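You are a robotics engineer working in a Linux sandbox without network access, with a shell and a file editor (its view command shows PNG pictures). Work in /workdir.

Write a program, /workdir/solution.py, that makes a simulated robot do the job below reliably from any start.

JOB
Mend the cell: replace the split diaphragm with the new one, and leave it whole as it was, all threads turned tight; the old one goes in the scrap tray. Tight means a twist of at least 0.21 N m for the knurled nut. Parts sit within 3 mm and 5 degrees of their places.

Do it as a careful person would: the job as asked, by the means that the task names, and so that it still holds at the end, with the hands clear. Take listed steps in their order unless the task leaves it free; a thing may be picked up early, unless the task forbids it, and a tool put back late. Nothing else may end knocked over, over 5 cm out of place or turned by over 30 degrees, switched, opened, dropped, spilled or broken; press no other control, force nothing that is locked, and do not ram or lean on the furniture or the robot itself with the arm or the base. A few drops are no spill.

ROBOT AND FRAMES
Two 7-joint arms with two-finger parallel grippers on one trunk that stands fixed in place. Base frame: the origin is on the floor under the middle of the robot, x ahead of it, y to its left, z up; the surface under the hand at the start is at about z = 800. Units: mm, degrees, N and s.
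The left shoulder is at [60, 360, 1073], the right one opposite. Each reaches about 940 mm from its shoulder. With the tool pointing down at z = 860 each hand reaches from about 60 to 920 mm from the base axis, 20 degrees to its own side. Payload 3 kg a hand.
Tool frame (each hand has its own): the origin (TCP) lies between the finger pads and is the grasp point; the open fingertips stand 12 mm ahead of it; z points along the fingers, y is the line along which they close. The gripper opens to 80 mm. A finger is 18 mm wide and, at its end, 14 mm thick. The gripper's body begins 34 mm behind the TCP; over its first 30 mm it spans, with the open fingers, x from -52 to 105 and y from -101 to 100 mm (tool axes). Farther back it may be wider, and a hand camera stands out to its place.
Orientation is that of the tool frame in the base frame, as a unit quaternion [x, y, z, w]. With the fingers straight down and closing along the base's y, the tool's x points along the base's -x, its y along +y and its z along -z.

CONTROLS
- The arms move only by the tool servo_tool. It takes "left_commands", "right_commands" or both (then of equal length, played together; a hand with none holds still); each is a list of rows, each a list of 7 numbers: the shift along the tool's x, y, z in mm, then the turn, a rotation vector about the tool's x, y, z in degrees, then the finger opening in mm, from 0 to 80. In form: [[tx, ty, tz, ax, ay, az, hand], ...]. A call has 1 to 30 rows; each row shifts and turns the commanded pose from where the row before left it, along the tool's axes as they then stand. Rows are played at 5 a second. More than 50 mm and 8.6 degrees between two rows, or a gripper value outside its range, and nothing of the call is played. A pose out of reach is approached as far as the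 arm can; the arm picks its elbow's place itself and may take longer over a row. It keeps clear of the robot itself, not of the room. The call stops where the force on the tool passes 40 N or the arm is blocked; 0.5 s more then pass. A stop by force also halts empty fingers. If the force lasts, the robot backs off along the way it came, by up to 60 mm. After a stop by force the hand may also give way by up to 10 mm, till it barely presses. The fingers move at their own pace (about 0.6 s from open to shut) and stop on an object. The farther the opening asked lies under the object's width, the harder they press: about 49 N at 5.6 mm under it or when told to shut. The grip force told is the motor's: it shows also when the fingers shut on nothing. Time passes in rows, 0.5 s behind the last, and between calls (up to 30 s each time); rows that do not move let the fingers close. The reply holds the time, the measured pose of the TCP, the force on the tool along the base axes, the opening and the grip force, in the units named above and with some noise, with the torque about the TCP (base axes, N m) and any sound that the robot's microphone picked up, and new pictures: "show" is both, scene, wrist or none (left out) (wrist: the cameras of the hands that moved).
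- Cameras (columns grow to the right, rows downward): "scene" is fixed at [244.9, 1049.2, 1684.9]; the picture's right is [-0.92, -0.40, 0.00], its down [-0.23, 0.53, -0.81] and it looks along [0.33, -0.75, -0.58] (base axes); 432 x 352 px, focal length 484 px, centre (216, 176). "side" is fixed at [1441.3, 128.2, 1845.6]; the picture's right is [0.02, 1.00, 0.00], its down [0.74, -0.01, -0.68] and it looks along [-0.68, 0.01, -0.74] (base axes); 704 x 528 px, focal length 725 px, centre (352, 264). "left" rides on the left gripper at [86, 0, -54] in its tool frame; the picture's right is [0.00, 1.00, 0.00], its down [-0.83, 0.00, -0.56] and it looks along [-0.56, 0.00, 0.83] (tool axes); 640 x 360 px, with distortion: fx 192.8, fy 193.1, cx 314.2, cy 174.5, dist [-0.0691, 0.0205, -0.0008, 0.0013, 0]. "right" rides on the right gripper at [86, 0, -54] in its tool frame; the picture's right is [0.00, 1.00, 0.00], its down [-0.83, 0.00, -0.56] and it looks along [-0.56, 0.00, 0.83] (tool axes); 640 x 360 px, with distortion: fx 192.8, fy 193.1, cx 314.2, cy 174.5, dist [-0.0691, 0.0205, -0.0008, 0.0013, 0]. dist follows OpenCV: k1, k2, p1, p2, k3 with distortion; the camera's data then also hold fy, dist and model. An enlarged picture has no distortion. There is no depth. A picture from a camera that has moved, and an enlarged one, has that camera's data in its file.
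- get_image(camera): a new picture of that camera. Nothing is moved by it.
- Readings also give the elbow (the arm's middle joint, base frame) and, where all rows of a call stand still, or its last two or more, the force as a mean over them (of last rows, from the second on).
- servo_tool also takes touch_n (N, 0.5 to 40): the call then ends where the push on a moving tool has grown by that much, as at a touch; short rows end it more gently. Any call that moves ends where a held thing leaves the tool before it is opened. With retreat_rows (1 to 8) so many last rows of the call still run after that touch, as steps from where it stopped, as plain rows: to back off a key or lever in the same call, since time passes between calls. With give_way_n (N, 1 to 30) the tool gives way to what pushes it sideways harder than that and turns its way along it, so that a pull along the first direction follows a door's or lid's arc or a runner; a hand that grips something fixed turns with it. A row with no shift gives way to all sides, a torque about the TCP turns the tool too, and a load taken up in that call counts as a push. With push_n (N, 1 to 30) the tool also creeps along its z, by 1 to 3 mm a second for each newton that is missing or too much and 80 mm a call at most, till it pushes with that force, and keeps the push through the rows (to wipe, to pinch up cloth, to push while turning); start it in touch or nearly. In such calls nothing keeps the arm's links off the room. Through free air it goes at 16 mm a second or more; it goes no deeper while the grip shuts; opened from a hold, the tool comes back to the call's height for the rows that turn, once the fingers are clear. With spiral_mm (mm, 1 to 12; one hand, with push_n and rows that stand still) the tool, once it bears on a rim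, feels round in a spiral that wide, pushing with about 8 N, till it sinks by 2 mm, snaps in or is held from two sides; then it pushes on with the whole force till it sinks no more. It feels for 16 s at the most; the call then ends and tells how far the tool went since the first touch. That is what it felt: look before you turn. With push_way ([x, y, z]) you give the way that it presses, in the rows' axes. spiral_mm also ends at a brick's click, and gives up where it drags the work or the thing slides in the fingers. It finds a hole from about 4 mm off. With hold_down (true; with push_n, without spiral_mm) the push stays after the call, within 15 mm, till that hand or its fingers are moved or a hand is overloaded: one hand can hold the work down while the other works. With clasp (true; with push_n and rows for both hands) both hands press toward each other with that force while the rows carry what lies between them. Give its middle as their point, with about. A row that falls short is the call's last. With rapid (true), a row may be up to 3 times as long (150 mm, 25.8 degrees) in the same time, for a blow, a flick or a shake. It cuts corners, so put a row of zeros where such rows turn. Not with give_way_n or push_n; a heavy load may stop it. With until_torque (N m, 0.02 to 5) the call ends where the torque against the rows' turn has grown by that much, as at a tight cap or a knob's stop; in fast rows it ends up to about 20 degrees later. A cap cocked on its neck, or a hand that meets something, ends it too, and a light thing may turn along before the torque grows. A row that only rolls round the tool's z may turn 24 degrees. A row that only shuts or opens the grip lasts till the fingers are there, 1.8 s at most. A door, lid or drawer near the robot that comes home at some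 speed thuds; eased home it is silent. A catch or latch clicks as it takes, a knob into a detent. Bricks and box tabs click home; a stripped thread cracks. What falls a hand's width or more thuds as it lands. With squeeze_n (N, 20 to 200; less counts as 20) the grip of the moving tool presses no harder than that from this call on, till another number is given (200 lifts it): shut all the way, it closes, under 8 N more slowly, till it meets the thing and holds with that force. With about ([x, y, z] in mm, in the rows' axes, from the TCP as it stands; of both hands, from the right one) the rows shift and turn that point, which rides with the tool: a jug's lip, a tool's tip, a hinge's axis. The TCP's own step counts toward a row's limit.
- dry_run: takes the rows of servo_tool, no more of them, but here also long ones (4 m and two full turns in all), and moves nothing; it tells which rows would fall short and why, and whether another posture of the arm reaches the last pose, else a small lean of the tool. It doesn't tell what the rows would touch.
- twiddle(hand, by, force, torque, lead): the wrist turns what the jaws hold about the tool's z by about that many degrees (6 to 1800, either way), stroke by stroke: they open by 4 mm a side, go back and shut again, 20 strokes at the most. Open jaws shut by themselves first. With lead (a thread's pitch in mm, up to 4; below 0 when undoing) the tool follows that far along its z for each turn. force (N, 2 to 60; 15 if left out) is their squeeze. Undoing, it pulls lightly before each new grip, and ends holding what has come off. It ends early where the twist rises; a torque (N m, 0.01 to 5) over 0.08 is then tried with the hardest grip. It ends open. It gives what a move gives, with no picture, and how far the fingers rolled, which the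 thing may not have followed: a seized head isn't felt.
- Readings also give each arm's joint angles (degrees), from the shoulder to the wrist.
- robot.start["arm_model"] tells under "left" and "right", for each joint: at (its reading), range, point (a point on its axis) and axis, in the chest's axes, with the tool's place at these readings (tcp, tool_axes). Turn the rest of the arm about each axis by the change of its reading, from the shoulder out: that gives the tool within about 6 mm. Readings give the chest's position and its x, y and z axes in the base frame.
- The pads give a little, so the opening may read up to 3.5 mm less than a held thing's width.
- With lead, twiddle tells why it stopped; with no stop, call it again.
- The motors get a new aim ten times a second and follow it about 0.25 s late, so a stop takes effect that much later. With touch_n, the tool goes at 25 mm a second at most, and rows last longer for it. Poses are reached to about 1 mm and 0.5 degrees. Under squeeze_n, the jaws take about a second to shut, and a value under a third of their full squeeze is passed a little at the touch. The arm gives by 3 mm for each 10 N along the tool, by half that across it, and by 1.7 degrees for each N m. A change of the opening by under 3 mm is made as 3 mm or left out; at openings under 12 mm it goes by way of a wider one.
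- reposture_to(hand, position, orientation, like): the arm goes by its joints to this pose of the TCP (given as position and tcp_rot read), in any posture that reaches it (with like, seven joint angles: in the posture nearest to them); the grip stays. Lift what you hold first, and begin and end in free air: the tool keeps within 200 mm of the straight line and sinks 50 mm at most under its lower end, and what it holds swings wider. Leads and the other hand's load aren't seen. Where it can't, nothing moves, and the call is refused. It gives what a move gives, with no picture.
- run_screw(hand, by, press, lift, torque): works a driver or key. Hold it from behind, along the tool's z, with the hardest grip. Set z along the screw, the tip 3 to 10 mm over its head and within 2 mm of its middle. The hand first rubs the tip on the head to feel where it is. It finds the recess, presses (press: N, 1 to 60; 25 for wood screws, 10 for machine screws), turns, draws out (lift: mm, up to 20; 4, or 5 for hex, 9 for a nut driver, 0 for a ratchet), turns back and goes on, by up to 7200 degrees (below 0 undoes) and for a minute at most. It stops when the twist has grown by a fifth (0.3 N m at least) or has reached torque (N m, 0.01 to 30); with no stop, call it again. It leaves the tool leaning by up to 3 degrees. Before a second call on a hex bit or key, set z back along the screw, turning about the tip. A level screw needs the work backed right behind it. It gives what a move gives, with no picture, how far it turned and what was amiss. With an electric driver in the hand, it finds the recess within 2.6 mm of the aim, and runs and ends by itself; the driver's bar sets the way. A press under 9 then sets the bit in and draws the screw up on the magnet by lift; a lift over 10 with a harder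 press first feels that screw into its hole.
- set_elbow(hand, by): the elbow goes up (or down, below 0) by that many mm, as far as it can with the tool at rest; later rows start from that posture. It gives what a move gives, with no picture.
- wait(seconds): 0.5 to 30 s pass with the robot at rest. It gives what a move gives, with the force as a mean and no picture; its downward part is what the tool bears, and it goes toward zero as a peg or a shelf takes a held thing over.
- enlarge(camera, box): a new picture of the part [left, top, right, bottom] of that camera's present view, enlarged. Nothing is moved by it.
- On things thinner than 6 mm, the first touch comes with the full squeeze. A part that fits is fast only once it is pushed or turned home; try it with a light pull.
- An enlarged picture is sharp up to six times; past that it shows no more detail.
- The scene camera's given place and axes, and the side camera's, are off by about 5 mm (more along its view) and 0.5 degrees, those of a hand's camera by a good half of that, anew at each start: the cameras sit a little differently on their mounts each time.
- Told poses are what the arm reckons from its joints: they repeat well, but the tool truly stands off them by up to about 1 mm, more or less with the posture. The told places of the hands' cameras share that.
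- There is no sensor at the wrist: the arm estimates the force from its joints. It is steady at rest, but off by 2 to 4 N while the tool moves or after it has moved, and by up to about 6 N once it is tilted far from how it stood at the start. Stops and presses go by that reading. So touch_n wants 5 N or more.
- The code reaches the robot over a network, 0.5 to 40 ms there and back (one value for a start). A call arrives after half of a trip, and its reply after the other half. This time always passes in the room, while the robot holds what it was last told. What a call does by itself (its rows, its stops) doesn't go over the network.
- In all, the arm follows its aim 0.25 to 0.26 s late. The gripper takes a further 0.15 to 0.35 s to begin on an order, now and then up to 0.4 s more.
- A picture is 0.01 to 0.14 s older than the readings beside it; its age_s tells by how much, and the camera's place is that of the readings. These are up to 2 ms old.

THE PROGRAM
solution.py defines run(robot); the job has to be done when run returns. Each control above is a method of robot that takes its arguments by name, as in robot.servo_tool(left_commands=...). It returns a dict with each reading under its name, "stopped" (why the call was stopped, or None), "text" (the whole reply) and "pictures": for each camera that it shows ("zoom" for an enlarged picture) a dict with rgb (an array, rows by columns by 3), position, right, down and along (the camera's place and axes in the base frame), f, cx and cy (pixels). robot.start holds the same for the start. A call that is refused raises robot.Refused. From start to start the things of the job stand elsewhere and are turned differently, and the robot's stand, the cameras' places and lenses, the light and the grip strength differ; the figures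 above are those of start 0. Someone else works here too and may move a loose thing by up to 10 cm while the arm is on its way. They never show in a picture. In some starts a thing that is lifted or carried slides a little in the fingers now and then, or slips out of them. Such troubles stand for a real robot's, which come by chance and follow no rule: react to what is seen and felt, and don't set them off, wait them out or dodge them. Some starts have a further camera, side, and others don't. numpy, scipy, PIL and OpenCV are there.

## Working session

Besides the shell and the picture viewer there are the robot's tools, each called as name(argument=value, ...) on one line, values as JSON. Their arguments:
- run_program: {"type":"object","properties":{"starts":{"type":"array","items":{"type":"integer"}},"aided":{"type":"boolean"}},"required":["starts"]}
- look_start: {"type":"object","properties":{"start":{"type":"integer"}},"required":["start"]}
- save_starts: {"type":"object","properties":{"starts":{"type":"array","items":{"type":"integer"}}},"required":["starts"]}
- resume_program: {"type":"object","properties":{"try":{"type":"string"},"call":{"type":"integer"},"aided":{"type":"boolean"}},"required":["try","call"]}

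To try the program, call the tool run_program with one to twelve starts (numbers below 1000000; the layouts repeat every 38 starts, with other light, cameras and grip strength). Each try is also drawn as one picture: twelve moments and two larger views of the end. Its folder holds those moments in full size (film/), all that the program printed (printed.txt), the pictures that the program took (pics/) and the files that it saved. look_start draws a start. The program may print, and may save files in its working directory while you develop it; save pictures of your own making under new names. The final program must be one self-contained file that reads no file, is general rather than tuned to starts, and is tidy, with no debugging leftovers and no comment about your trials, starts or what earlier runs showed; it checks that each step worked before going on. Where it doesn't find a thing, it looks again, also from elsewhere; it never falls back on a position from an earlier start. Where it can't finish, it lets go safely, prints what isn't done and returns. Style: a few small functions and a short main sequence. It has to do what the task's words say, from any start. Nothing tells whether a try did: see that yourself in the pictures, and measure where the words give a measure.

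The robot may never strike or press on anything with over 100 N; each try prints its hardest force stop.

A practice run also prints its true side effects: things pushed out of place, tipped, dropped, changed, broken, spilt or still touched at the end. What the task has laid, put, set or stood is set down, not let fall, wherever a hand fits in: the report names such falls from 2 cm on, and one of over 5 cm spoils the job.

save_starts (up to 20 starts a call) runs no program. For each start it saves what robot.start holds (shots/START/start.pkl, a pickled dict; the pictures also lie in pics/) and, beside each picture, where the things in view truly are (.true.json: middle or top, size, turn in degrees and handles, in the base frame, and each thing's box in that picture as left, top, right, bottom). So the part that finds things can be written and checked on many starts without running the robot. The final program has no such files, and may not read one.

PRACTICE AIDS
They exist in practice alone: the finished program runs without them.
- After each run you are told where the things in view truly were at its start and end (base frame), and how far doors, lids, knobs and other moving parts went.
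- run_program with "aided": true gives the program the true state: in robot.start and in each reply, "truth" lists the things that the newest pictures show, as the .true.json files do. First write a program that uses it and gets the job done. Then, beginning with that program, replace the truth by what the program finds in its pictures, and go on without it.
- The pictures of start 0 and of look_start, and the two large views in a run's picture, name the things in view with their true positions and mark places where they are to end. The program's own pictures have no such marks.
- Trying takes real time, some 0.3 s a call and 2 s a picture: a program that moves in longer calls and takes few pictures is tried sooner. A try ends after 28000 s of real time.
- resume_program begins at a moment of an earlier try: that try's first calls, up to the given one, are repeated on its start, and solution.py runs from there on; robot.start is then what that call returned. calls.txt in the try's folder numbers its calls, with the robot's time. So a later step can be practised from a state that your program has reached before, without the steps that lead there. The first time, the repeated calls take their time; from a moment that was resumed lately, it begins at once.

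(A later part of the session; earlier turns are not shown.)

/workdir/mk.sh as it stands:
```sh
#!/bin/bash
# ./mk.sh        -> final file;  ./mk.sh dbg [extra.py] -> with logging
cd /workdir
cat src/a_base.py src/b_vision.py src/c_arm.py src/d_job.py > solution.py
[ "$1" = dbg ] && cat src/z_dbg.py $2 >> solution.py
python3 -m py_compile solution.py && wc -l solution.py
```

```bash
cd /workdir && cat src/d_job.py
```

```text
# The job

class Bench:
    """What is known of the things on the table, and the ways to handle them."""

    def __init__(self, robot):
        self.arms = self.left, self.right = Arm(robot, 'left'), Arm(robot, 'right')
        self.nuts, self.flange = [make_nut() for _ in range(3)], make_flange()
        self.old, self.new = make_diaphragm('split diaphragm', BROWN), make_diaphragm('new diaphragm', BLACK)
        self.parts = [*self.nuts, self.flange, self.old, self.new]
        self.cell = self.tray = self.leaflet = None
        self.clutter, self.snags = [], []   # points on unknown things that a load, or the open fingers, have met
        self.searched = []                  # places where a lost part was looked for in vain

    # Finding things

    def lookouts(self, arm, first):
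        """Takes the hand high over a place and then over the rest of the table, halting at each."""
        middle = first if self.cell is None else self.cell
        offsets = (-220, -80), (20, -120), (20, 160), (-140, -280), (-220, 240), (110, 0)
        for place in (first[:2] - (100, 0), *(middle[:2] + offsets)):
            self.travel(arm, arm.within_reach(level_pose(place, OVERHEAD), self.obstacles()))
            yield arm.look()

    def find_cell(self):
        """Finds the cell and, by its nuts, how the left camera sits and how high the cell stands."""
        arm, centre = self.left, np.array([700.0, 120.0])
        cell = first_found('cell', (sight_cell(view, centre) for view in self.lookouts(arm, centre)))
        views = []
        for height, twist in ((OVERHEAD, 0), (960, 75), (960, -45), (960, -165)):
            self.travel(arm, arm.within_reach(level_pose(cell[:2] - (20, 0), height, arm.bearing(cell) + twist)))
            views.append(arm.look(cell, 80))
        arm.mount, cell = calibrate(views, cell, 9)
        level = self.feel(arm, level_pose(min(three_around(cell), key=lambda top: top[0]), NUT_SEAT))
        if abs(level) > 5:
            raise Setback('no nut is felt where one was seen')
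        arm.mount, self.cell = calibrate([View(lowered(view.picture, level), arm.mount) for view in views], cell, 9)
        self.left.level = self.right.level = self.left.level + level
        for nut, stud in zip(self.nuts, self.studs()):
            nut.pose = stud
        self.flange.pose, self.old.pose = self.seat(FLANGE_SEAT), self.seat(DIAPHRAGM_SEAT)

    def find_surroundings(self):
        """Finds the leaflet, the tray and the new diaphragm, and how the right camera sits."""
        self.left.set_fingers(80)
        self.leaflet = sight_leaflet(next(self.lookouts(self.left, self.cell)), self.cell)
        self.find_tray(self.lookouts(self.left, self.cell))
        views = []
        for height in (1040, 960):
            self.travel(self.right, self.vantage(self.right, self.cell, height))
            views.append(self.right.look(self.cell, 80))
        self.right.mount, _ = calibrate(views, self.cell, 0.05)
        self.search(self.new)

    def find_tray(self, views):
        self.tray = first_found('scrap tray', (sight_tray(view, self.cell) for view in views))

    def tray_views(self):
        """Views of the tray: from close over where it was, then from all around."""
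        arm = self.holder(self.old) or self.onlooker(self.tray, 990)
        self.travel(arm, self.vantage(arm, self.tray, 990))
        yield arm.look()
        yield from self.lookouts(arm, self.tray)

    def search(self, part):
        """Looks for a part all over the table and the cell; after a vain search, mostly in other places."""
        last = self.cell if part.pose is None else part.pose
        twins = [middle_of(other, other.pose) for other in self.resting(but=part) if other.name == part.name]

        def chance(view, points):
            free = apart(points, self.cell) < 80 if points[0, 0, 2] > BODY else apart(points, self.cell) > 70
            new = np.all([view.misses(points, place) > 21 for place in twins + self.searched], 0)
            return (free & new & (self.margin(points) > 0)) / (1 + (apart(points, last) / 300) ** 2)

        def sightings():
            for view in self.lookouts(self.left, last):
                for place in likely_places(view, part, level_pose(self.cell, TABLE, last[5]), chance):
                    self.searched.append(place)
                    pose = self.examine(part, place)
                    if pose is not None and all(np.linalg.norm(middle_of(part, pose) - twin) > 12 for twin in twins):
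                        yield pose

        for arm in self.arms:
            arm.set_fingers(80)
        del self.searched[:3]
        part.pose, part.lost, self.searched = first_found(part.name, sightings()), False, []

    def examine(self, part, place):
        """The pose of a part that lies about a place in any way, from two close views; None if it is not there."""
        height, views = place[2] + 130, []
        arm = self.onlooker(place, height)
        for twist in (45, -45):
            self.travel(arm, self.vantage(arm, place, height, twist))
            views.append(arm.look(place, part.radius + 30))
        pose = sight(views, part, tumbled(part, place), 22, tilt=8, least=0.57)
        if pose is None:
            return None
        face = placed(ring(0.4 * part.width, (0, 0, -5)), pose)
        return pose if any(view.shows(part.colour, face).mean() > 0.3 for view in views) else None

    def confirm(self, arm, part, heights=(0, -2, 2)):
        """Checks that a part lies where it is thought to; an upright one is also measured by this one view."""
        pose = sight([arm.look(part.pose, part.radius + 15)], part, [raised(part.pose, by) for by in heights], 15)
        if pose is None:
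            part.lost = True
            raise Setback(f'the {part.name} is not where it was expected')
        if upright(part.pose):
            part.pose = pose

    def feel(self, arm, top, push=0):
        """How far over `top` the shut fingertips meet something; they push it down if it is too high."""
        self.travel(arm, raised(top, FINGERTIP + HOVER))
        arm.set_fingers(0)
        height = arm.touch_down(raised(top, FINGERTIP))
        if push and height > 1.5:
            height = arm.press(raised(top, FINGERTIP), push)
        arm.move(raised(top, FINGERTIP + HOVER))
        return height

    # Planning

    def seat(self, height):
        return level_pose(self.cell, height, self.cell[5])

    def studs(self):
        """The poses of the nuts when they are run down."""
        return [level_pose(top, NUT_SEAT) for top in three_around(self.cell)]

    def leaflet_points(self):
        face = sheet([0, -LEAFLET_WIDTH / 2, 0], [0, LEAFLET_WIDTH, 0], [LEAFLET_DEPTH, 0, LEAFLET_HEIGHT], 12)
        return placed(face, self.leaflet)

    def margin(self, points):
        """How far points lie within the free part of the table."""
        x, y = np.moveaxis((points - self.cell[:3]) @ attitude(self.cell).as_matrix()[:, :2], -1, 0)
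        back, aside = np.moveaxis((points - self.leaflet[:3]) @ attitude(self.leaflet).as_matrix()[:, :2], -1, 0)
        off_leaflet = np.maximum(-back, np.abs(aside) - LEAFLET_WIDTH / 2)
        return np.min([x + TABLE_FRONT, TABLE_BACK - x, TABLE_SIDE - np.abs(y), off_leaflet], 0)

    def obstacles(self, but=None):
        """Points on all that the hand has to keep clear of."""
        points = [np.empty((0, 3)), *self.clutter, *self.snags]
        if self.cell is not None:
            points.append(placed(fixtures(), self.seat(0)))
        if self.leaflet is not None:
            points.append(self.leaflet_points())
        if self.tray is not None:
            points += [placed(border(*np.subtract(TRAY_SIZE, wall)), self.tray) for wall in (0, 8)]
        return np.vstack(points + [body(part, part.pose) for part in self.resting(but)])

    def resting(self, but):
        """The parts that lie in known places."""
        return [part for part in self.parts if not (part is but or part.pose is None or part.lost or self.holder(part))]

    def holder(self, part):
        return next((arm for arm in self.arms if arm.load is part), None)

    def other(self, arm):
        return self.right if arm is self.left else self.left

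    def rate(self, arm, part, top, grip, yaws=None):
        """The part's yaw at `top` that suits the hand best with this grip, and its cost: infinite if none will do."""
        allowed = arm.yaws(top) - grip[5]
        yaws = allowed if yaws is None else np.array([yaw for yaw in yaws if allowed[0] - 8 < yaw < allowed[-1] + 8])
        if not len(yaws):
            return 0, np.inf
        poses = hand_poses(top, grip, yaws)
        room, overreach = clearance(poses, self.obstacles(but=part), part.width + 11), arm.overreach(poses)
        twist = wrap(yaws - top[5]) if part.ears else poses[:, 5] - arm.bearing(top)
        cost = np.abs(twist) / 30 + 60 / np.clip(room, 0.5, 20) + (overreach > -8) + CRAMPED * (room < 3)
        cost[(room < 0.5) | (overreach > 0)] = np.inf
        return yaws[cost.argmin()], cost.min()

    def suits(self, *arguments):
        return self.rate(*arguments)[1] < CRAMPED

    def choose_grip(self, part, tops, arms, leans, depths=(9,), limit=CRAMPED):
        """The arm and the grip that best suit the part at all of the tops, or None."""
        choices = []
        for arm, lean, depth in product(arms, leans, depths):
            grip = nominal_grip(lean, depth)
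            cost = abs(lean) / 2 + 8 * (depths[0] - depth) + sum(self.rate(arm, part, top, grip)[1] for top in tops)
            choices.append((cost, arm, grip))
        cost, *choice = min(choices, key=FIRST)
        return choice if cost < limit else None

    def vantage(self, arm, target, height, twist=0):
        """The pose at this height, in reach and clear, that is closest to standing over a target."""
        return arm.within_reach(level_pose(target, height, arm.bearing(target) + twist), self.obstacles())

    def onlooker(self, target, height):
        """The arm that best gets over a target to look at it."""
        return min(self.arms, key=lambda arm: max(apart(self.vantage(arm, target, height), target), 50))

    def free_spot(self, part, near, margin=42):
        """The place on the table, with this margin free around the part, that is closest to `near`."""
        points = grid(level_pose(near, TABLE + part.height), 240, 10).reshape(-1, 3)
        taken = self.obstacles(but=part)
        room = np.minimum([apart(taken, point).min() for point in points], self.margin(points))
        lack = np.maximum(max(part.radius + 20, part.width / 2 + margin) - room, 0)
        cramped = 50 * lack + 3 * sum(np.maximum(530 - apart(points, arm.shoulder), 0) for arm in self.arms)
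        spot = points[(apart(points, np.asarray(near)) + cramped).argmin()]
        return level_pose(spot, spot[2])

    def stroke(self, stud):
        """The grip on a nut, and the first and last yaw of the longest turn that the left hand can give it."""
        for lean in (0, 5, 8, 12, 16):
            grip, yaws = nominal_grip(lean, 4.9), self.left.yaws(stud)
            poses = hand_poses(stud, grip, yaws)
            yaws = yaws[(self.left.overreach(poses) < -4) & (clearance(poses, self.leaflet_points(), 40) > 6)]
            longest = max(np.split(yaws, np.flatnonzero(np.diff(yaws) > 7) + 1), key=len)
            if len(longest) > 17:
                return grip, longest[0], longest[-1]
        raise Setback('there is no room to turn a nut')

    # Moving things

    def route(self, arm, goal):
        """The corners of the lowest clear way to a pose; failing that, of the way over the middle of the table."""
        def barred(way):
            return clearance(way, obstacles, arm.gap, arm.load) < 12

        def climb(end, way):   # a load stays low for as long as it can
            low = raised(way, max(CARRY, end[2]) - way[0, 2])
            free = np.argmax(barred(low) | (arm.overreach(low) > 0)) - 1 if arm.load else 0
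            return [low[0], low[free], way[free]] if free > 0 else [way[0]]

        path, obstacles = np.linspace(arm.aim, goal, 25), self.obstacles()
        for height in (*range(CARRY, 990, 10), OVERHEAD):
            path[:, 2] = max(height, arm.aim[2], goal[2])
            if not barred(path).any():
                return climb(arm.aim, path) + climb(goal, path[::-1])[::-1]
        return path[0], np.r_[RELAY, path[12, 2:]], path[-1]

    def travel(self, arm, goal):
        """Sends the other arm home, and this one to a pose."""
        for mover, end in ((self.other(arm), self.other(arm).home), (arm, goal)):
            if not np.allclose(mover.aim, end):
                mover.untwist()
                mover.move(*map(mover.within_reach, self.route(mover, end)), end, step=25 if mover.load else 40)

    def pick(self, part, arm, grip, yaws=None):
        """Takes hold of a part and lifts it; gives its pose in the hand."""
        yaw, _ = self.rate(arm, part, part.pose, grip, yaws)
        expected = part.pose
        self.travel(arm, raised(hand_poses(expected, grip, [yaw])[0], 60))
        arm.set_fingers(part.width + 14)
        self.confirm(arm, part)
        if apart(part.pose, expected) > 5:
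            raise Setback(f'the {part.name} has moved')
        pose = hand_poses(part.pose, grip, [yaw])[0]
        if not arm.lower(pose) and arm.pose()[2] > pose[2] + 3:
            self.snags.append(placed(np.outer([1, -1], [0, arm.gap / 2 + 7, 0]) - [0, 0, FINGERTIP], arm.pose()))
            raise Setback(f'something is in the way of the {part.name}')
        arm.take(part)
        self.snags.clear()
        arm.grip = relative(arm.pose(), level_pose(part.pose, part.pose[2], part.pose[5] if part.ears else yaw))
        held = relative(part.pose, arm.pose())
        if not arm.move(raised(arm.aim, HOVER), step=5, touch_n=20):
            arm.move(pose, step=5, touch_n=25)
            arm.release()
            raise Setback(f'the {part.name} does not come free')
        return held

    def hand_over(self, giver, held):
        """Passes a load that is held upside down to the other hand, which faces it with crossed fingers."""
        def facing(arm, back):
            return np.r_[RELAY[0], arm.sense * back, OVERHEAD - 100, -90 * arm.sense, 45 * arm.sense, 0]

        part, taker, grip = giver.load, self.other(giver), nominal_grip(0)
        self.travel(giver, facing(giver, 120) * [1, 1, 1, 0, 0, 0])
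        taker.set_fingers(80)
        giver.move(facing(giver, 120), facing(giver, -held[2]), step=25)
        taker.move(facing(taker, 40))
        try:
            taker.move(facing(taker, grip[2]), step=5, touch_n=10)
            taker.take(part)
            taker.grip = grip
            giver.release()
        finally:
            for arm in (giver, taker):
                arm.move(facing(arm, 220), step=20)
                arm.move(arm.aim * [1, 1, 1, 0, 0, 0])

    def stand_up(self, part):
        """Picks a tumbled part up and sets it down as upright as the hand can lean, for it to topple the rest."""
        tilt, facing = tilt_of(part.pose)
        yaws = [facing + by for by in range(-540, 541, 10) if abs(wrap(by, 90)) <= 20 or not 20 < tilt < 160]
        choices = []
        for arm, yaw, pitch in product(self.arms, yaws, (*PITCHES, -10, 0, 20)):
            grip, end, awkwardness = tumbled_grip(part, yaw, pitch)
            choices.append((self.rate(arm, part, part.pose, grip, [yaw])[1] + awkwardness / 2, arm, grip, yaw, end))
        cost, arm, grip, yaw, pitch = min(choices, key=FIRST)
        if np.isinf(cost):
            part.lost, self.snags = True, []
            raise Setback(f'no hand gets at the tumbled {part.name}')
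        held = self.pick(part, arm, grip, [yaw])
        if part.soft and tilt_of(held)[0] > 165:
            return self.hand_over(arm, held)
        spot = self.free_spot(part, RELAY, 100)
        pose = np.r_[spot[:3], 0, pitch, arm.bearing(spot) - arm.sense * 135 * (abs(pitch) > 25)]
        pose[2] += TABLE - lowest(part, absolute(held, pose))
        self.travel(arm, raised(pose, HOVER))
        arm.touch_down(pose)
        arm.release()
        part.pose, part.lost = absolute(held, pose), True
        arm.move(raised(arm.aim, 60), step=10)

    def take_up(self, part, top, arms, leans):
        """Picks an upright part up: so as to suit `top` if it can, else in any way."""
        choice = (self.choose_grip(part, [part.pose, top], arms, leans)
                  or self.choose_grip(part, [part.pose], self.arms, LEANS, (9, 7, 5), np.inf))
        if not choice:
            part.lost, self.snags = True, []
            raise Setback(f'no hand gets at the {part.name}')
        self.pick(part, *choice)

    def fetch(self, part, top, arms, leans=SLIGHT_LEANS):
        """Gets a part into one of the arms, held to suit `top`; by way of the table if no grip suits both ends."""
        for _ in range(12):
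            arm = self.holder(part)
            if part.lost:
                self.search(part)
            elif arm is None and upright(part.pose):
                self.take_up(part, top, arms, leans)
            elif arm is None:
                self.stand_up(part)
            elif (arm in arms and abs(arm.grip[4]) < max(np.abs(leans)) + 6
                  and self.suits(arm, part, top, arm.grip, turns(part, top))):
                return arm
            else:
                self.set_down(arm, self.free_spot(part, RELAY))
        raise Setback(f'no grip on the {part.name} suits its place')

    def hover(self, arm, top, yaws=None):
        """Carries the arm's load over `top` and measures the grip anew; gives its yaw and whether it was seen."""
        part = arm.load
        yaw, cost = self.rate(arm, part, top, arm.grip, yaws)
        if np.isinf(cost):
            raise Setback(f'the {part.name} cannot be brought to its place in this grip')
        self.travel(arm, raised(hand_poses(top, arm.grip, [yaw])[0], HOVER))
        near = level_pose(top, top[2] + HOVER, yaw)
        oval = min(1, (arm.read('opening') + 0.3 + 0.035 * arm.read('gripper_force')) / part.width) if part.soft else 1
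        guesses = [near + [0, 0, by, 0, pitch, 0] for by in (0, -4) for pitch in (0, -8, 8)]
        pose = sight([arm.look(near, part.radius + 6)], part, guesses, 10, 6, oval)
        if pose is not None:
            arm.grip = relative(arm.pose(), pose)
        return yaw, pose is not None

    def let_go(self, arm, pose):
        """Opens the fingers, backs away and checks that the part stays."""
        part = arm.load
        arm.release()
        part.pose = pose
        arm.move(raised(arm.aim, 60), step=20)
        self.confirm(arm, part)

    def set_down(self, arm, top):
        """Sets the arm's load down on a flat place."""
        yaw, _ = self.hover(arm, top)
        if arm.touch_down(hand_poses(top, arm.grip, [yaw])[0]) > 10:
            self.clutter.append(ring(arm.load.radius, top[:3])[:, 0])
            raise Setback(f'something lies where the {arm.load.name} was to go')
        self.let_go(arm, level_pose(top, top[2], yaw))

    def insert(self, arm, top, entry, yaws=None):
        """Lowers the arm's load onto a seat that it first meets `entry` over `top`; gives its yaw there."""
        part = arm.load
        yaw, seen = self.hover(arm, top, yaws)
        if not seen or not self.suits(arm, part, top, arm.grip, [yaw]):
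            self.set_down(arm, self.parking(part))
            raise Setback(f'the {part.name} sat badly in the fingers')
        pose = hand_poses(top, arm.grip, [yaw])[0]
        if part.soft:   # it slides home only once it is let go and round again
            entered = arm.lower(pose, entry - 2.5) or arm.pose()[2] < pose[2] + entry + 1.5
        else:
            entered = arm.lower(pose, entry + 2) and any(arm.press(pose, force) < 1.3 for force in (8, 20))
        if entered:
            return yaw
        arm.move(raised(pose, HOVER), step=5, touch_n=32)
        raise Setback(f'the {part.name} does not go home')

    # The steps

    def parking(self, part):
        return self.free_spot(part, self.cell[:2] + (-90, 140))

    def lay_aside(self, part):
        if part.lost:
            self.search(part)
        if self.holder(part) or apart(part.pose, self.cell) < 100 + part.radius:
            spot = self.parking(part)
            self.set_down(self.fetch(part, spot, [self.left]), spot)

    def scrap(self):
        """Lays the split diaphragm in the scrap tray."""
        self.clutter.clear()
        self.find_tray(self.tray_views())
        if self.old.lost:
            self.search(self.old)
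        if not in_tray(self.old, self.tray):
            floor = level_pose(self.tray, TRAY_FLOOR + self.old.height)
            self.set_down(self.fetch(self.old, floor, self.arms, SLIGHT_LEANS + (20, -20)), floor)
            self.find_tray(self.tray_views())
        if not in_tray(self.old, self.tray):
            raise Setback('the split diaphragm lies outside the tray')

    def fit(self, part, height, entry):
        """Puts the new diaphragm or the flange on the cell."""
        seat = self.seat(height)
        arm = self.fetch(part, seat, [self.left])
        yaw = self.insert(arm, seat, entry, turns(part, seat))
        self.let_go(arm, level_pose(seat, height, yaw))
        if part.soft and apart(part.pose, seat) < 2.2:
            felt = height + self.feel(arm, level_pose(seat, height, arm.aim[5]), push=28)
            self.confirm(arm, part, (0, -3, -6))
            part.pose[2] = max(part.pose[2], felt)
        if not sits(part, seat):
            raise Setback(f'the {part.name} does not sit right')

    def go_to_nut(self, stud, grip, yaw):
        pose = hand_poses(stud, grip, [yaw])[0]
        self.travel(self.left, raised(pose, HOVER))
        self.left.set_fingers(37)
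        if not self.left.lower(pose):
            raise Setback('the fingers do not get around the nut')

    def unscrew(self, nut, stud):
        """Turns a nut till a light pull lifts it off its stud."""
        arm, (grip, first, last) = self.left, self.stroke(stud)
        if nut.lost:
            self.search(nut)
        if arm.load or not on_stud(nut, stud):
            return
        lead = (last - first) * PITCH / 360
        self.go_to_nut(stud, grip, first)
        for _ in range(int(1.5 * THREAD / (last - first))):
            arm.take(nut, 200)
            height = arm.pose()[2]
            arm.swing(raised(stud, lead + 2.5), grip, last)
            if arm.pose()[2] - height > lead + 1.4 and arm.move(raised(arm.aim, 20), step=5, touch_n=10):
                arm.grip = raised(grip, NUT_SEAT - NUT_LOOSE)
                return
            arm.release()
            arm.swing(stud, grip, first, hop=4)
        raise Setback('a nut does not come off')

    def start_nut(self, nut, stud):
        """Sets a nut on its stud and gives it a first turn."""
        arm, (grip, first, last) = self.left, self.stroke(stud)
        loose = level_pose(stud, NUT_LOOSE)
        self.fetch(nut, loose, [arm], [-grip[4]])
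        self.insert(arm, loose, 3.5, [last - 3])
        arm.swing(raised(loose, -(last - first) * PITCH / 360 - 1.5), arm.grip, first + 3, step=12)
        self.let_go(arm, loose)

    def screw_on(self, nut, stud):
        """Turns a nut down its stud, in a light grip, till it bears on the flange."""
        arm, (grip, first, last) = self.left, self.stroke(stud)
        if nut.lost:
            self.search(nut)
        if arm.load or not on_stud(nut, stud):
            self.start_nut(nut, stud)
        lead = (last - first) * PITCH / 360
        self.go_to_nut(raised(stud, lead + 1), grip, last)
        for turned in np.arange(last - first, 1.5 * THREAD, last - first):
            arm.take(nut, 25)
            arm.swing(stud, grip, first)
            twist = arm.twist()
            arm.release()
            if twist - arm.twist() > 0.13 or turned > THREAD - 200:
                nut.pose = stud
                self.confirm(arm, nut, (0, -1.5, 2, 4, 6))
                if nut.pose[2] < NUT_SEAT + 0.8:
                    return
            arm.swing(raised(stud, lead + (turned < 600)), grip, last, hop=4)
        raise Setback('a nut does not run down')

    def tighten(self, nut, stud):
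        """Turns a nut in small steps, in a firm grip, till it has withstood the full twist in eight of them."""
        def twists():
            for yaw in yaws[1:]:
                arm.swing(stud, grip, yaw)
                yield arm.twist()

        arm, (grip, first, last) = self.left, self.stroke(stud)
        yaws, steps = np.arange(min(last, first + 230), first, -3), twists()
        self.go_to_nut(stud, grip, yaws[0])
        idle = np.mean([*islice(steps, 8)])   # what the arm reads with the fingers still open
        arm.take(nut, 200)
        withstood = [*islice((twist for twist in steps if twist - idle > TIGHT), 8)]
        arm.release()
        if len(withstood) < 8:
            raise Setback('a nut does not come tight')
        print(f'A nut is tight: it withstood {np.mean(withstood) - idle:.2f} N m.')

    def withdraw(self):
        """Sets down whatever is still held, and takes the hands away."""
        for arm in self.arms:
            if arm.load:
                self.set_down(arm, self.free_spot(arm.load, RELAY))
        self.travel(self.left, self.left.home)


def sits(part, seat):
    return np.linalg.norm(part.pose[:3] - seat[:3]) < 2.2 and tilt_of(part.pose)[0] < 3


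def on_stud(nut, stud):
    return apart(nut.pose, stud) < 3 and upright(nut.pose)


def in_tray(part, tray):
    offset = relative(part.pose, tray)
    return offset[2] < 0 and np.all(np.abs(offset[:2]) < np.divide(TRAY_SIZE, 2) - 15)


def first_found(name, sightings):
    pose = next((pose for pose in sightings if pose is not None), None)
    if pose is None:
        raise Setback(f'the {name} is nowhere to be seen')
    return pose


def attempt(robot, name, step):
    """Tries a step till it works; False if it never does."""
    for _ in range(TRIES):
        try:
            step()
            return True
        except (Setback, robot.Refused) as trouble:
            print(f'A try to {name} failed: {trouble}.')
    return False


def plan(bench):
    """The steps of the job, each with its name."""
    yield 'find the cell', bench.find_cell
    yield 'find the tray and the new diaphragm', bench.find_surroundings
    fasteners = list(zip(bench.nuts, bench.studs()))
    for nut, stud in fasteners:
        yield 'undo a nut', partial(bench.unscrew, nut, stud)
        yield 'lay the nut aside', partial(bench.lay_aside, nut)
    yield 'lift the flange off', partial(bench.lay_aside, bench.flange)
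    yield 'scrap the split diaphragm', bench.scrap
    yield 'fit the new diaphragm', partial(bench.fit, bench.new, DIAPHRAGM_SEAT, BOSS + 11 - DIAPHRAGM_SEAT)
    yield 'fit the flange', partial(bench.fit, bench.flange, FLANGE_SEAT, STUD_TIP + 21 - FLANGE_SEAT)
    for nut, stud in fasteners:
        yield 'screw a nut on', partial(bench.screw_on, nut, stud)
    for nut, stud in fasteners:
        yield 'tighten a nut', partial(bench.tighten, nut, stud)


def run(robot):
    bench = Bench(robot)
    undone = next((name for name, step in plan(bench) if not attempt(robot, name, step)), None)
    attempt(robot, 'take the hands away', bench.withdraw)
    print(f'Not done: {undone}, and all steps after it.' if undone else 'The cell is mended.')
```

```bash
cd /workdir && cat src/b_vision.py src/z_dbg.py; ./mk.sh dbg
```

```text
# Vision

class View:
    """A picture of a hand's camera. `mount` corrects the told camera pose: three turns and three shifts."""

    def __init__(self, picture, mount, grey=None):
        self.picture, self.mount, self.grey = picture, mount, grey
        self.axes = np.array([picture['right'], picture['down'], picture['along']], float)
        self.eye = picture['position'] + mount[3:] @ self.axes

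    @cached_property
    def rgb(self):
        return np.asarray(self.picture['rgb'], np.float32)

    @cached_property
    def smooth(self):
        return cv2.GaussianBlur(self.rgb, (0, 0), 1)

    def project(self, points, mount=None):
        lens, mount = self.picture, self.mount if mount is None else mount
        local = (points - lens['position']) @ self.axes.T - mount[3:]
        local = local @ Rotation.from_rotvec(mount[:3], degrees=True).as_matrix()
        x, y = np.moveaxis(np.clip(local[..., :2] / np.maximum(local[..., 2:], 1e-3), -3, 3), -1, 0)
        if 'dist' in lens:
            k1, k2, p1, p2, k3 = lens['dist']
            r2 = x * x + y * y
            k = 1 + r2 * (k1 + r2 * (k2 + r2 * k3))
            x, y = x * k + 2 * p1 * x * y + p2 * (r2 + 2 * x * x), y * k + p1 * (r2 + 2 * y * y) + 2 * p2 * x * y
        return np.stack([lens['f'] * x + lens['cx'], lens.get('fy', lens['f']) * y + lens['cy']], -1) - 0.5

    def cast(self, points, height):
        """Where the lines of sight through the points meet a level plane."""
        return self.eye + (points - self.eye) * (height - self.eye[2]) / (points[..., 2:] - self.eye[2])

    def misses(self, points, place):
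        """By how much the lines of sight through the points miss a place."""
        rays = points - self.eye
        return np.linalg.norm(np.cross(rays, place[:3] - self.eye), axis=-1) / np.linalg.norm(rays, axis=-1)

    def sample(self, points):
        """The colours seen at a grid of points; NaN outside the picture."""
        return pixels_at(self.rgb, self.project(points))

    def shows(self, colour, points):
        red, green, blue = np.moveaxis(np.log(self.sample(points) + 8) - np.log(self.grey + 8), -1, 0)
        tint = np.stack([red - green - (green - blue) / 2, green - blue, (red + green + blue) / 3], -1)
        return ((tint > colour[0]) & (tint < colour[1])).all(-1).astype(np.float32)

    def normals(self, edges, mount=None):
        """The pixels of an outline, and its normals there."""
        pixels, neighbours = np.moveaxis(self.project(edges, mount), 1, 0)
        normals = (neighbours - pixels)[:, ::-1] * [1, -1]
        return pixels, normals / (np.linalg.norm(normals, axis=1, keepdims=True) + 1e-12)

    def agreement(self, edges):
        """For each point of an outline: 1 where the picture has an edge along it, -1 where one runs across it."""
        pixels, normals = self.normals(edges)
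        ways = np.stack([normals, normals[:, ::-1] * [1, -1]])
        ahead, behind = (np.log(pixels_at(self.smooth, pixels + sign * ways) + 20) for sign in (1, -1))
        along, across = np.nan_to_num(((ahead - behind) ** 2).sum(2))
        return (along - across) / (along + across + 0.004)

    def nearest_edges(self, edges, reach, mount):
        """For each point of an outline: the edge in the picture within `reach` mm, its normal and a weight."""
        pixels, normals = self.normals(edges, mount)
        span = max(2, reach * self.picture['f'] / np.linalg.norm(edges[:, 0] - self.eye, axis=1).mean())
        steps = np.arange(-int(2 * span) - 2, int(2 * span) + 3) / 2
        across = pixels_at(self.smooth, pixels[:, None] + steps[:, None] * normals[:, None], cv2.INTER_CUBIC)
        slope = np.linalg.norm(across[:, 2:] - across[:, :-2], axis=2) / (20 + across.mean((1, 2)))[:, None]
        slope = np.nan_to_num(slope)
        before, here, after = slope[:, :-2], slope[:, 1:-1], slope[:, 2:]
        merit = (here >= before) * (here > after) * here * np.exp(-(steps[2:-2] / span) ** 2)
        best = np.arange(len(edges)), merit.argmax(1)
        offsets = (steps[2:-2] + 0.25 * (before - after) / np.minimum(before - 2 * here + after, -1e-9))[best]
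        weights = (merit[best] > 0.02) * np.minimum(1, here[best] / 0.15)
        return pixels + np.where(weights > 0, offsets, 0)[:, None] * normals, normals, weights


def lowered(picture, by):
    return {**picture, 'position': np.subtract(picture['position'], [0, 0, by])}


def pixels_at(image, places, interpolation=cv2.INTER_LINEAR):
    return cv2.remap(image, places.astype(np.float32), None, interpolation, borderValue=(np.nan,) * 3)


def grid(centre, half, step):
    """A level square of points; its rows run along x and its columns along y."""
    offsets = step * np.arange(-int(half / step), int(half / step) + 1)
    return centre[:3] + np.stack(np.meshgrid(offsets, offsets, [0.0], indexing='ij'), -1)[:, :, 0]


def edge_field(view, points):
    """The edges on a grid as complex numbers: their angle is twice that of the slope, their size up to 1."""
    along_x, along_y = np.gradient(cv2.GaussianBlur(np.log(view.sample(points) + 20), (0, 0), 1), axis=(0, 1))
    field = np.nan_to_num(((along_x + 1j * along_y) ** 2).sum(2))
    return field / (np.abs(field) + 0.002)


def correlate(field, kernel):
    return cv2.filter2D(field.real, -1, kernel.real) + cv2.filter2D(field.imag, -1, kernel.imag)


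def rim_score(view, points, radii):
    """How well round edges of these radii fit about each point of a grid, from -1 to 1."""
    step = np.linalg.norm(points[1, 0] - points[0, 0])
    offsets = grid(np.zeros(3), max(radii) / step + 4, 1) @ [1, 1j, 0]
    bands = [np.exp(-(np.abs(offsets) - radius / step) ** 2) for radius in radii]
    kernel = np.mean([band / band.sum() for band in bands], 0) * np.exp(2j * np.angle(offsets))
    return correlate(edge_field(view, points), kernel)


def outline_score(view, points, edges, middle):
    """How well an outline fits when its middle is slid to each point of a grid."""
    edges = (view.cast(edges, middle[2]) - middle) / (points[1, 0, 0] - points[0, 0, 0])
    cells = np.round(edges[:, 0, :2]).astype(int)
    size = np.abs(cells).max(initial=0) + 2
    kernel = np.zeros((2 * size + 1,) * 2, complex)
    np.add.at(kernel, tuple(cells.T + size), -np.exp(2j * np.angle((edges[:, 1] - edges[:, 0]) @ [1, 1j, 0])))
    return cv2.GaussianBlur(correlate(edge_field(view, points), kernel / np.sqrt(len(cells) + 1)), (0, 0), 0.8)


def match(views, part, guess, half, oval):
    """Slides a part about a guess, with two views also up and down: the best score within `half`, and its pose."""
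    middle, step = middle_of(part, guess), part.width / 48
    points, results = grid(middle, half + 0.7 * part.width, step), []
    outside = apart(points, middle) > half
    scores = [outline_score(view, points, placed(outline(part, guess, view.eye) * [1, oval, 1], guess), middle)
              for view in views]
    for rise in np.outer(np.arange(-6, 7, 1.5) if len(views) > 1 else 0, [0, 0, 1]):
        shifts = [np.round((middle - view.cast(middle + rise, middle[2]))[:2] / step).astype(int) for view in views]
        total = np.where(outside, -np.inf, sum(np.roll(score, shift, (0, 1)) for score, shift in zip(scores, shifts)))
        results.append((total.max(), guess + np.r_[points.reshape(-1, 3)[total.argmax()] + rise - middle, 0, 0, 0]))
    return max(results, key=FIRST)


def band_mean(mask, points, inner, outer):
    """The mean of a mask between two radii about each point of a grid."""
    step = points[1, 0, 0] - points[0, 0, 0]
    distance = np.linalg.norm(grid(np.zeros(3), outer, step), axis=2)
    band = ((distance >= inner) & (distance <= outer)).astype(np.float32)
    return cv2.filter2D(mask, -1, band / band.sum())


def peaks(points, score, count, spacing):
    """The points of a grid with the highest scores, at least `spacing` from each other."""
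    score, found = score.copy(), []
    for _ in range(count):
        found.append(points[np.unravel_index(score.argmax(), score.shape)])
        score[apart(points, found[-1]) < spacing] = -np.inf
    return found


def best_triangle(points, score, yaws):
    """The pose at which three peaks of the score stand around it as the studs do, and their mean score."""
    step = points[1, 0, 0] - points[0, 0, 0]
    score = cv2.dilate(score, np.ones((2 * int(2.5 / step) + 1,) * 2))
    totals = []
    for yaw in yaws:
        shifts = np.round(three_around(level_pose((0, 0), 0, yaw))[:, :2] / step).astype(int)
        totals.append(np.mean([np.roll(score, -shift, (0, 1)) for shift in shifts], 0))
    turn, row, column = np.unravel_index(np.argmax(totals), np.shape(totals))
    return level_pose(points[row, column], points[0, 0, 2], yaws[turn]), totals[turn][row, column]


def fit(views, model, guess, leeway, reaches=(1, 0.6, 0.4, 0.4)):
    """Draws a model onto the edges in the views; gives its values and the share of its outline that was found.

    model(values) gives its outline for each view and the camera's mount; `leeway` is how far each value may be off.
    """
    values, stiffness = np.array(guess, float), 1 / np.square(leeway)
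    for reach in reaches:
        outlines, mount = model(values)
        matches = [view.nearest_edges(edges, reach, mount) for view, edges in zip(views, outlines)]
        targets, normals, strength = (np.concatenate(column) for column in zip(*matches))

        def misses(trial):
            outlines, mount = model(trial)
            pixels = np.concatenate([view.project(edges[:, 0], mount) for view, edges in zip(views, outlines)])
            return ((pixels - targets) * normals).sum(1)

        miss, change = misses(values), np.zeros(len(values))
        slopes = np.stack([(misses(values + 0.01 * unit) - miss) / 0.01 for unit in np.eye(len(values))], 1)
        for scale in np.maximum(0.5, 2 * reach * 0.8 ** np.arange(12)):
            weighted = slopes.T * strength / (1 + ((miss + slopes @ change) / scale) ** 2) ** 2
            change = np.linalg.solve(weighted @ slopes + np.diag(stiffness),
                                     -weighted @ miss - (values - guess) * stiffness)
        values += change
    return values, np.mean((np.abs(miss + slopes @ change) < 1) & (strength > 0))


def turn_ears(view, pose):
    """The flange's pose, turned by the shortest way onto its three holes."""
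    turns, points = np.arange(-60, 60, 1.5), placed(grid(np.array([0, 0, -13]), 75, 0.5), pose)
    score = cv2.dilate(rim_score(view, points, (4.7, 13.6)), np.ones((5, 5)))
    holes = np.round(STUD_CIRCLE * heading(turns[:, None] + [0, 120, 240]) / 0.5).astype(int) + len(points) // 2
    return spun(pose, turns[score[holes[..., 0], holes[..., 1]].sum(1).argmax()])


def refine(views, part, pose, tilt, oval):
    """Fits a part's outline to the views, coarsely and then finely; gives the pose and each point's agreement."""
    def model(values):
        return [placed(edges, values) for edges in outlines], views[0].mount

    for reaches in ((part.width / 20, 1.2, 0.7), (0.8, 0.6, 0.4, 0.4)):
        outlines = [np.vstack([outline(part, pose, view.eye) * [1, oval, 1], ear_edges(part)]) for view in views]
        pose, _ = fit(views, model, pose, (3, 3, 3, tilt, tilt, 3 if part.ears else 0.01), reaches)
    agreement = np.concatenate([view.agreement(edges) for view, edges in zip(views, model(pose)[0])])
    return pose, agreement * (lowest(part, pose) > TABLE - 3)


def sight(views, part, guesses, half, tilt=1, oval=1, least=0.42):
    """The pose of a part that lies within `half` of one of the guesses, or None if the views don't show it there."""
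    def judged(start):
        starts = [start, turn_ears(views[0], start)] if part.ears else [start]
        fits = [refine(views, part, pose, tilt, oval) for pose in starts]
        return max(((votes.sum() / np.sqrt(len(votes)), votes.mean(), pose) for pose, votes in fits), key=FIRST)

    matches = sorted((match(views, part, guess, half, oval) for guess in guesses),
                     key=lambda result: (lowest(part, result[1]) < TABLE - part.radius / 4, -result[0]))
    results = [judged(guesses[0])] + [judged(pose) for _, pose in matches[:32]]
    if len(views) > 1 and part.soft:
        results.append(judged(overturned(part, max(results, key=FIRST)[2])))
    for jolt in np.random.default_rng(0).normal(0, (1.5, 1.5, 1.5, 4, 4, 0), (32 * (len(views) - 1), 6)):
        results.append(judged(max(results, key=FIRST)[2] + jolt))
    _, share, pose = max(results, key=FIRST)
    if part.ears:   # of the three ways that look alike, the one closest to the guess
        pose = spun(pose, 120 * round((guesses[0][5] - pose[5]) / 120))
    return pose if share > least else None


def tumbled(part, place):
    """Guesses at all the ways in which a part may lie about a place."""
    tilts = (0, 12, 25, 40, 56, 72, 90, 108, 126, 144, 162, 180)[:4 if part.ears else None]
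    return [tipped(part, raised(place, height), tilt, place[5] + yaw) for height in (-4, 8, 20) for tilt in tilts
            for yaw in np.arange(0, 360, 360 / int(1 + 28 * np.sin(np.radians(tilt))))]


def likely_places(view, part, centre, chance):
    """Up to three places, on the table or on the cell, that look most like the part in a wide view."""
    found = []
    for height in (TABLE, BODY + 10):
        points = grid(level_pose(centre, height + part.height), 480, 1.5)
        colour, radius = view.shows(part.colour, points), part.width / 2
        around = 0 if part.ears else band_mean(colour, points, radius + 8, radius + 16)
        patch = band_mean(colour, points, [0, *part.rims][-2], radius) - around / 2
        shape = 0.2 + np.maximum(rim_score(view, points, part.rims), 0)
        score = shape * patch * (patch > 0.15) * chance(view, points)
        found += [(score[apart(points, top) < 1].max(), top) for top in peaks(points, score, 3, 30)]
    found.sort(key=lambda result: -result[0])
    return [level_pose(top, top[2] - part.height / 2, centre[5]) for score, top in found[:3] if score > 0]


def sight_nuts(view, near):
    """The pose of the cell by its three nuts, their tops and how well they show."""
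    points = grid(level_pose(near, NUT_SEAT), 110, 0.5)
    score = rim_score(view, points, make_nut().rims)
    cell, merit = best_triangle(points, score, near[5] + np.arange(-60, 60, 3))
    tops = [peaks(points, np.where(apart(points, top) < 8, score, -1), 1, 1)[0] for top in three_around(cell)]
    return cell, np.array(tops), merit


def sight_cell(view, centre):
    """The rough pose of the cell: of the orange patches as large as its plate, the one that shows three nuts."""
    points = grid(level_pose(centre, PLATE), 450, 3)
    orange = view.shows(ORANGE, points)
    score = band_mean(orange, points, 60, 95) - band_mean(orange, points, 125, 150)
    cell, _, merit = max((sight_nuts(view, level_pose(point, NUT_SEAT)) for point in peaks(points, score, 5, 100)),
                         key=lambda result: result[2])
    return cell if merit > 0.45 else None


def calibrate(views, cell, cell_leeway):
    """The camera's mount and the cell's pose that together explain the nuts in all views."""
    guess, leeway = np.r_[np.zeros(6), cell[[0, 1, 5]]], np.r_[[0.5] * 3, [4] * 3, [cell_leeway] * 3]
    seen = np.array([view.project(sight_nuts(view, cell)[1]) for view in views])
    rims = np.vstack([ring(radius) for radius in make_nut().rims])

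    def tops(values):
        return three_around(level_pose(values[6:], NUT_SEAT, values[8]))

    def misses(values):
        pixels = np.array([view.project(tops(values), values[:6]) for view in views])
        return np.r_[(pixels - seen).ravel(), (values - guess) / leeway]

    def model(values):
        return [np.vstack([rims + top for top in tops(values)])] * len(views), values[:6]

    values, share = fit(views, model, least_squares(misses, guess, loss='soft_l1').x, leeway)
    if share < 0.5:
        raise Setback('the nuts do not show clearly')
    return values[:6], level_pose(values[6:], NUT_SEAT, values[8])


def sight_tray(view, centre):
    """The pose of the scrap tray's rim: the red patch of its size that shows at the height of both rim and foot."""
    points = grid(level_pose(centre, TRAY_RIM), 550, 2)
    red = view.shows(RED, points) * view.shows(RED, points - [0, 0, TRAY_RIM - TABLE - 2])
    red = cv2.morphologyEx(red.astype(np.uint8), cv2.MORPH_CLOSE, np.ones((5, 5)))
    for contour in cv2.findContours(red, cv2.RETR_EXTERNAL, cv2.CHAIN_APPROX_NONE)[0]:
        middle, sides, yaw = cv2.minAreaRect(points[contour[:, 0, 1], contour[:, 0, 0], :2].astype(np.float32))
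        if np.abs(np.sort(sides) - TRAY_SIZE).max() < 14:
            return level_pose(middle, TRAY_RIM, yaw + 90 * (sides[0] > sides[1]))
    return None


def sight_leaflet(view, cell):
    """The pose of the middle of the leaflet's lower edge, which shows as a long dark line behind the cell."""
    back, sideways = np.arange(80, 320, 2.0), np.arange(-450, 451, 3.0)
    origin, results = level_pose(cell, TABLE + 1)[:3], []
    for yaw in np.arange(-35, 36):
        points = origin + back[:, None, None] * heading(yaw) + sideways[:, None] * heading(yaw + 90)
        light = np.log(view.sample(points).mean(2) + 8)
        line = np.clip(np.nan_to_num(np.minimum(light[:-8], light[8:]) - light[4:-4]), 0, 0.3)
        score = cv2.blur(line, (LEAFLET_WIDTH // 3, 1), borderType=cv2.BORDER_CONSTANT)
        results.append((score.max(), level_pose(peaks(points[4:-4], score, 1, 1)[0], TABLE, yaw)))
    return max(results, key=FIRST)[1]


# ---- development only ----
import pickle as _pk, time as _tm, traceback as _tb
np.set_printoptions(suppress=True, precision=2, linewidth=250)
_LOG = open('log.txt', 'w'); _V = []; _S = {}
def _log(*a):
    print('%6.1f' % _S.get('t', 0), *a, file=_LOG, flush=True)
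class _Robot:
    def __init__(s, r): s.r = r; s.start = r.start; s.Refused = r.Refused; s.n = 0
    def __getattr__(s, name):
        def call(**k):
            s.n += 1
            try: r = getattr(s.r, name)(**k)
            except s.Refused as e:
                _log('REFUSED', name, k, e); raise
            _S['t'] = r.get('time_s', _S.get('t', 0)); _S['n'] = s.n
            if name == 'servo_tool':
                h = 'left' if 'left_commands' in k else 'right'
                ex = [l for l in r['text'].split('\n') if not l.startswith(('left_', 'right_', 'chest', 'time_s', 'left joints', 'right joints'))]
                _log('  #%d' % s.n, h[0], len(k[h + '_commands']), {a: b for a, b in k.items() if 'commands' not in a and b}, 'p', r[h + '_position'], 'F', r[h + '_contact_force'], 'T', r[h + '_ft_torque'], 'o', r[h + '_opening'], r[h + '_gripper_force'], 'j', np.round(r[h + '_joint angles']).astype(int).tolist(), (r['stopped'] or '')[:90], [e[:200] for e in ex if e[:40] != (r['stopped'] or '')[:40]] or '')
            elif name in ('set_elbow', 'reposture_to', 'wait'):
                h = k.get('hand', 'left'); _log('  #%d' % s.n, name, h[0], 'p', r[h + '_position'], 'F', r[h + '_contact_force'], 'T', r[h + '_ft_torque'], 'j', np.round(r[h + '_joint angles']).astype(int).tolist())
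            else: _S['truth'] = r.get('truth')
            return r
        return call
_look, _sight, _fit, _run, _plan, _cal = Arm.look, sight, fit, run, plan, calibrate
def _look2(s, near=None, radius=0):
    v = _look(s, near, radius); v.n = _S['n']
    _V.append(dict(n=_S['n'], side=s.side, pic={k: x for k, x in v.picture.items() if k != 'rgb'}, jpg=cv2.imencode('.png', np.asarray(v.picture['rgb']))[1], mount=s.mount.copy(), grey=s.grey, near=near, truth=_S.get('truth'), hand=s.pose(), load=s.load and s.load.name, sights=[]))
    if near is None and _S.get('bench') and any(p.lost for p in _S['bench'].parts): _log('TRUTH', [(t['name'][:9], t['centre'], t['tilt']) for t in _S.get('truth') or [] if 'centre' in t and any(p.lost and p.name.split()[-1] in t['name'] for p in _S['bench'].parts)])
    return v
Arm.look = _look2
def fit(*a, **k):
    r = _fit(*a, **k); _S.setdefault('fits', []).append(r); return r
_refine, _likely = refine, likely_places
def refine(*a):
    r = _refine(*a); _S.setdefault('refined', []).append(r); return r
def likely_places(view, part, *a):
    r = _likely(view, part, *a); _log('LIKELY #%d' % view.n, part.name, [p[:3] for p in r]); return r
def sight(views, part, guesses, *a, **k):
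    _S['refined'] = []; r = _sight(views, part, guesses, *a, **k); near = guesses[0]
    R = sorted(_S['refined'], key=lambda f: -f[1].sum() / np.sqrt(len(f[1]))); best = R[0]
    rival = next((f for f in R if abs(attitude(f[0]).as_matrix()[:, 2] @ attitude(best[0]).as_matrix()[:, 2] - 1) > 0.1), None)
    tr = [(t['name'][:9], t['centre'], t['tilt']) for t in _S.get('truth') or [] if 'centre' in t and np.hypot(*(np.array(t['centre'][:2]) - near[:2])) < 35 and part.name.split()[-1] in t['name']]
    _log('SIGHT #%d' % views[-1].n, part.name, len(views), 'near', near[:3], '->', 'OK' if r is not None else 'NONE', 'mid', middle_of(part, best[0]), 'tilt', tilt_of(best[0]).round(), 'yaw %.0f q%.0f%% e%.0f' % (best[0][5], 100 * best[1].mean(), best[1].sum() / np.sqrt(len(best[1]))),
         'rival %.0f %.1f' % (tilt_of(rival[0])[0], rival[1].sum() / np.sqrt(len(rival[1]))) if rival else '', tr)
    _V[-1]['sights'].append((part.name, [v.n for v in views], guesses if len(guesses) < 9 else guesses[:1], a, k, r, (best[0], best[1].mean())))
    return r
_feel = Bench.feel
def _feel2(s, arm, top, **k):
    r = _feel(s, arm, top, **k); _log('FELT', top[:3], '%.2f' % r, s.new.pose); return r
Bench.feel = _feel2
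def calibrate(*a):
    r = _cal(*a); _log('CAL', r, 'q %.2f' % _S['fits'][-1][1]); return r
_RESUME = None
def _state(bench, index):
    return dict(index=index, n=_S['n'], start={**bench.left.robot.start, 'truth': None, 'pictures': {h: {**p, 'rgb': cv2.imencode('.png', np.full(p['rgb'].shape, getattr(bench, h).grey, np.uint8))[1]} for h, p in bench.left.robot.start['pictures'].items() if h in ('left', 'right')}},
        bench={k: getattr(bench, k) for k in ('cell', 'tray', 'leaflet', 'clutter', 'snags')}, parts=[(p.pose, p.lost) for p in bench.parts],
        arms=[dict(level=a.level, mount=a.mount, grey=a.grey, aim=a.aim, gap=a.gap, grip=a.grip, reading={k: v for k, v in a.reading.items() if k not in ('pictures', 'truth')}, load=bench.parts.index(a.load) if a.load else None) for a in bench.arms])
def plan(bench):
    _S['bench'] = bench
    if _RESUME:
        vars(bench).update(_RESUME['bench'])
        for p, (p.pose, p.lost) in zip(bench.parts, _RESUME['parts']): pass
        for a, d in zip(bench.arms, _RESUME['arms']):
            vars(a).update(d); a.load = None if d['load'] is None else bench.parts[d['load']]
    for index, (name, step) in enumerate(_plan(bench)):
        if _RESUME and index <= _RESUME['index']: continue
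        _log('=====', name, 'call', _S.get('n'))
        def logged(step=step):
            try: return step()
            except Setback as e:
                _log('SETBACK', e); raise
        yield name, logged
        if 'tray' in name: _log('tray', bench.tray, 'leaflet', bench.leaflet, 'new', bench.new.pose, 'level', bench.left.level)
        _pk.dump(_state(bench, index), open('state_%d.pkl' % _S['n'], 'wb'))
def run(robot):
    robot = _Robot(robot)
    if _RESUME:
        robot.start, robot.n = _RESUME['start'], _RESUME['n']; _S['n'] = robot.n
        for p in robot.start['pictures'].values(): p['rgb'] = cv2.imdecode(p['rgb'], 1)
    try: _run(robot)
    except Exception: print(_tb.format_exc()); _log(_tb.format_exc())
    finally: _pk.dump(_V, open('views.pkl', 'wb'))
1413 solution.py
```

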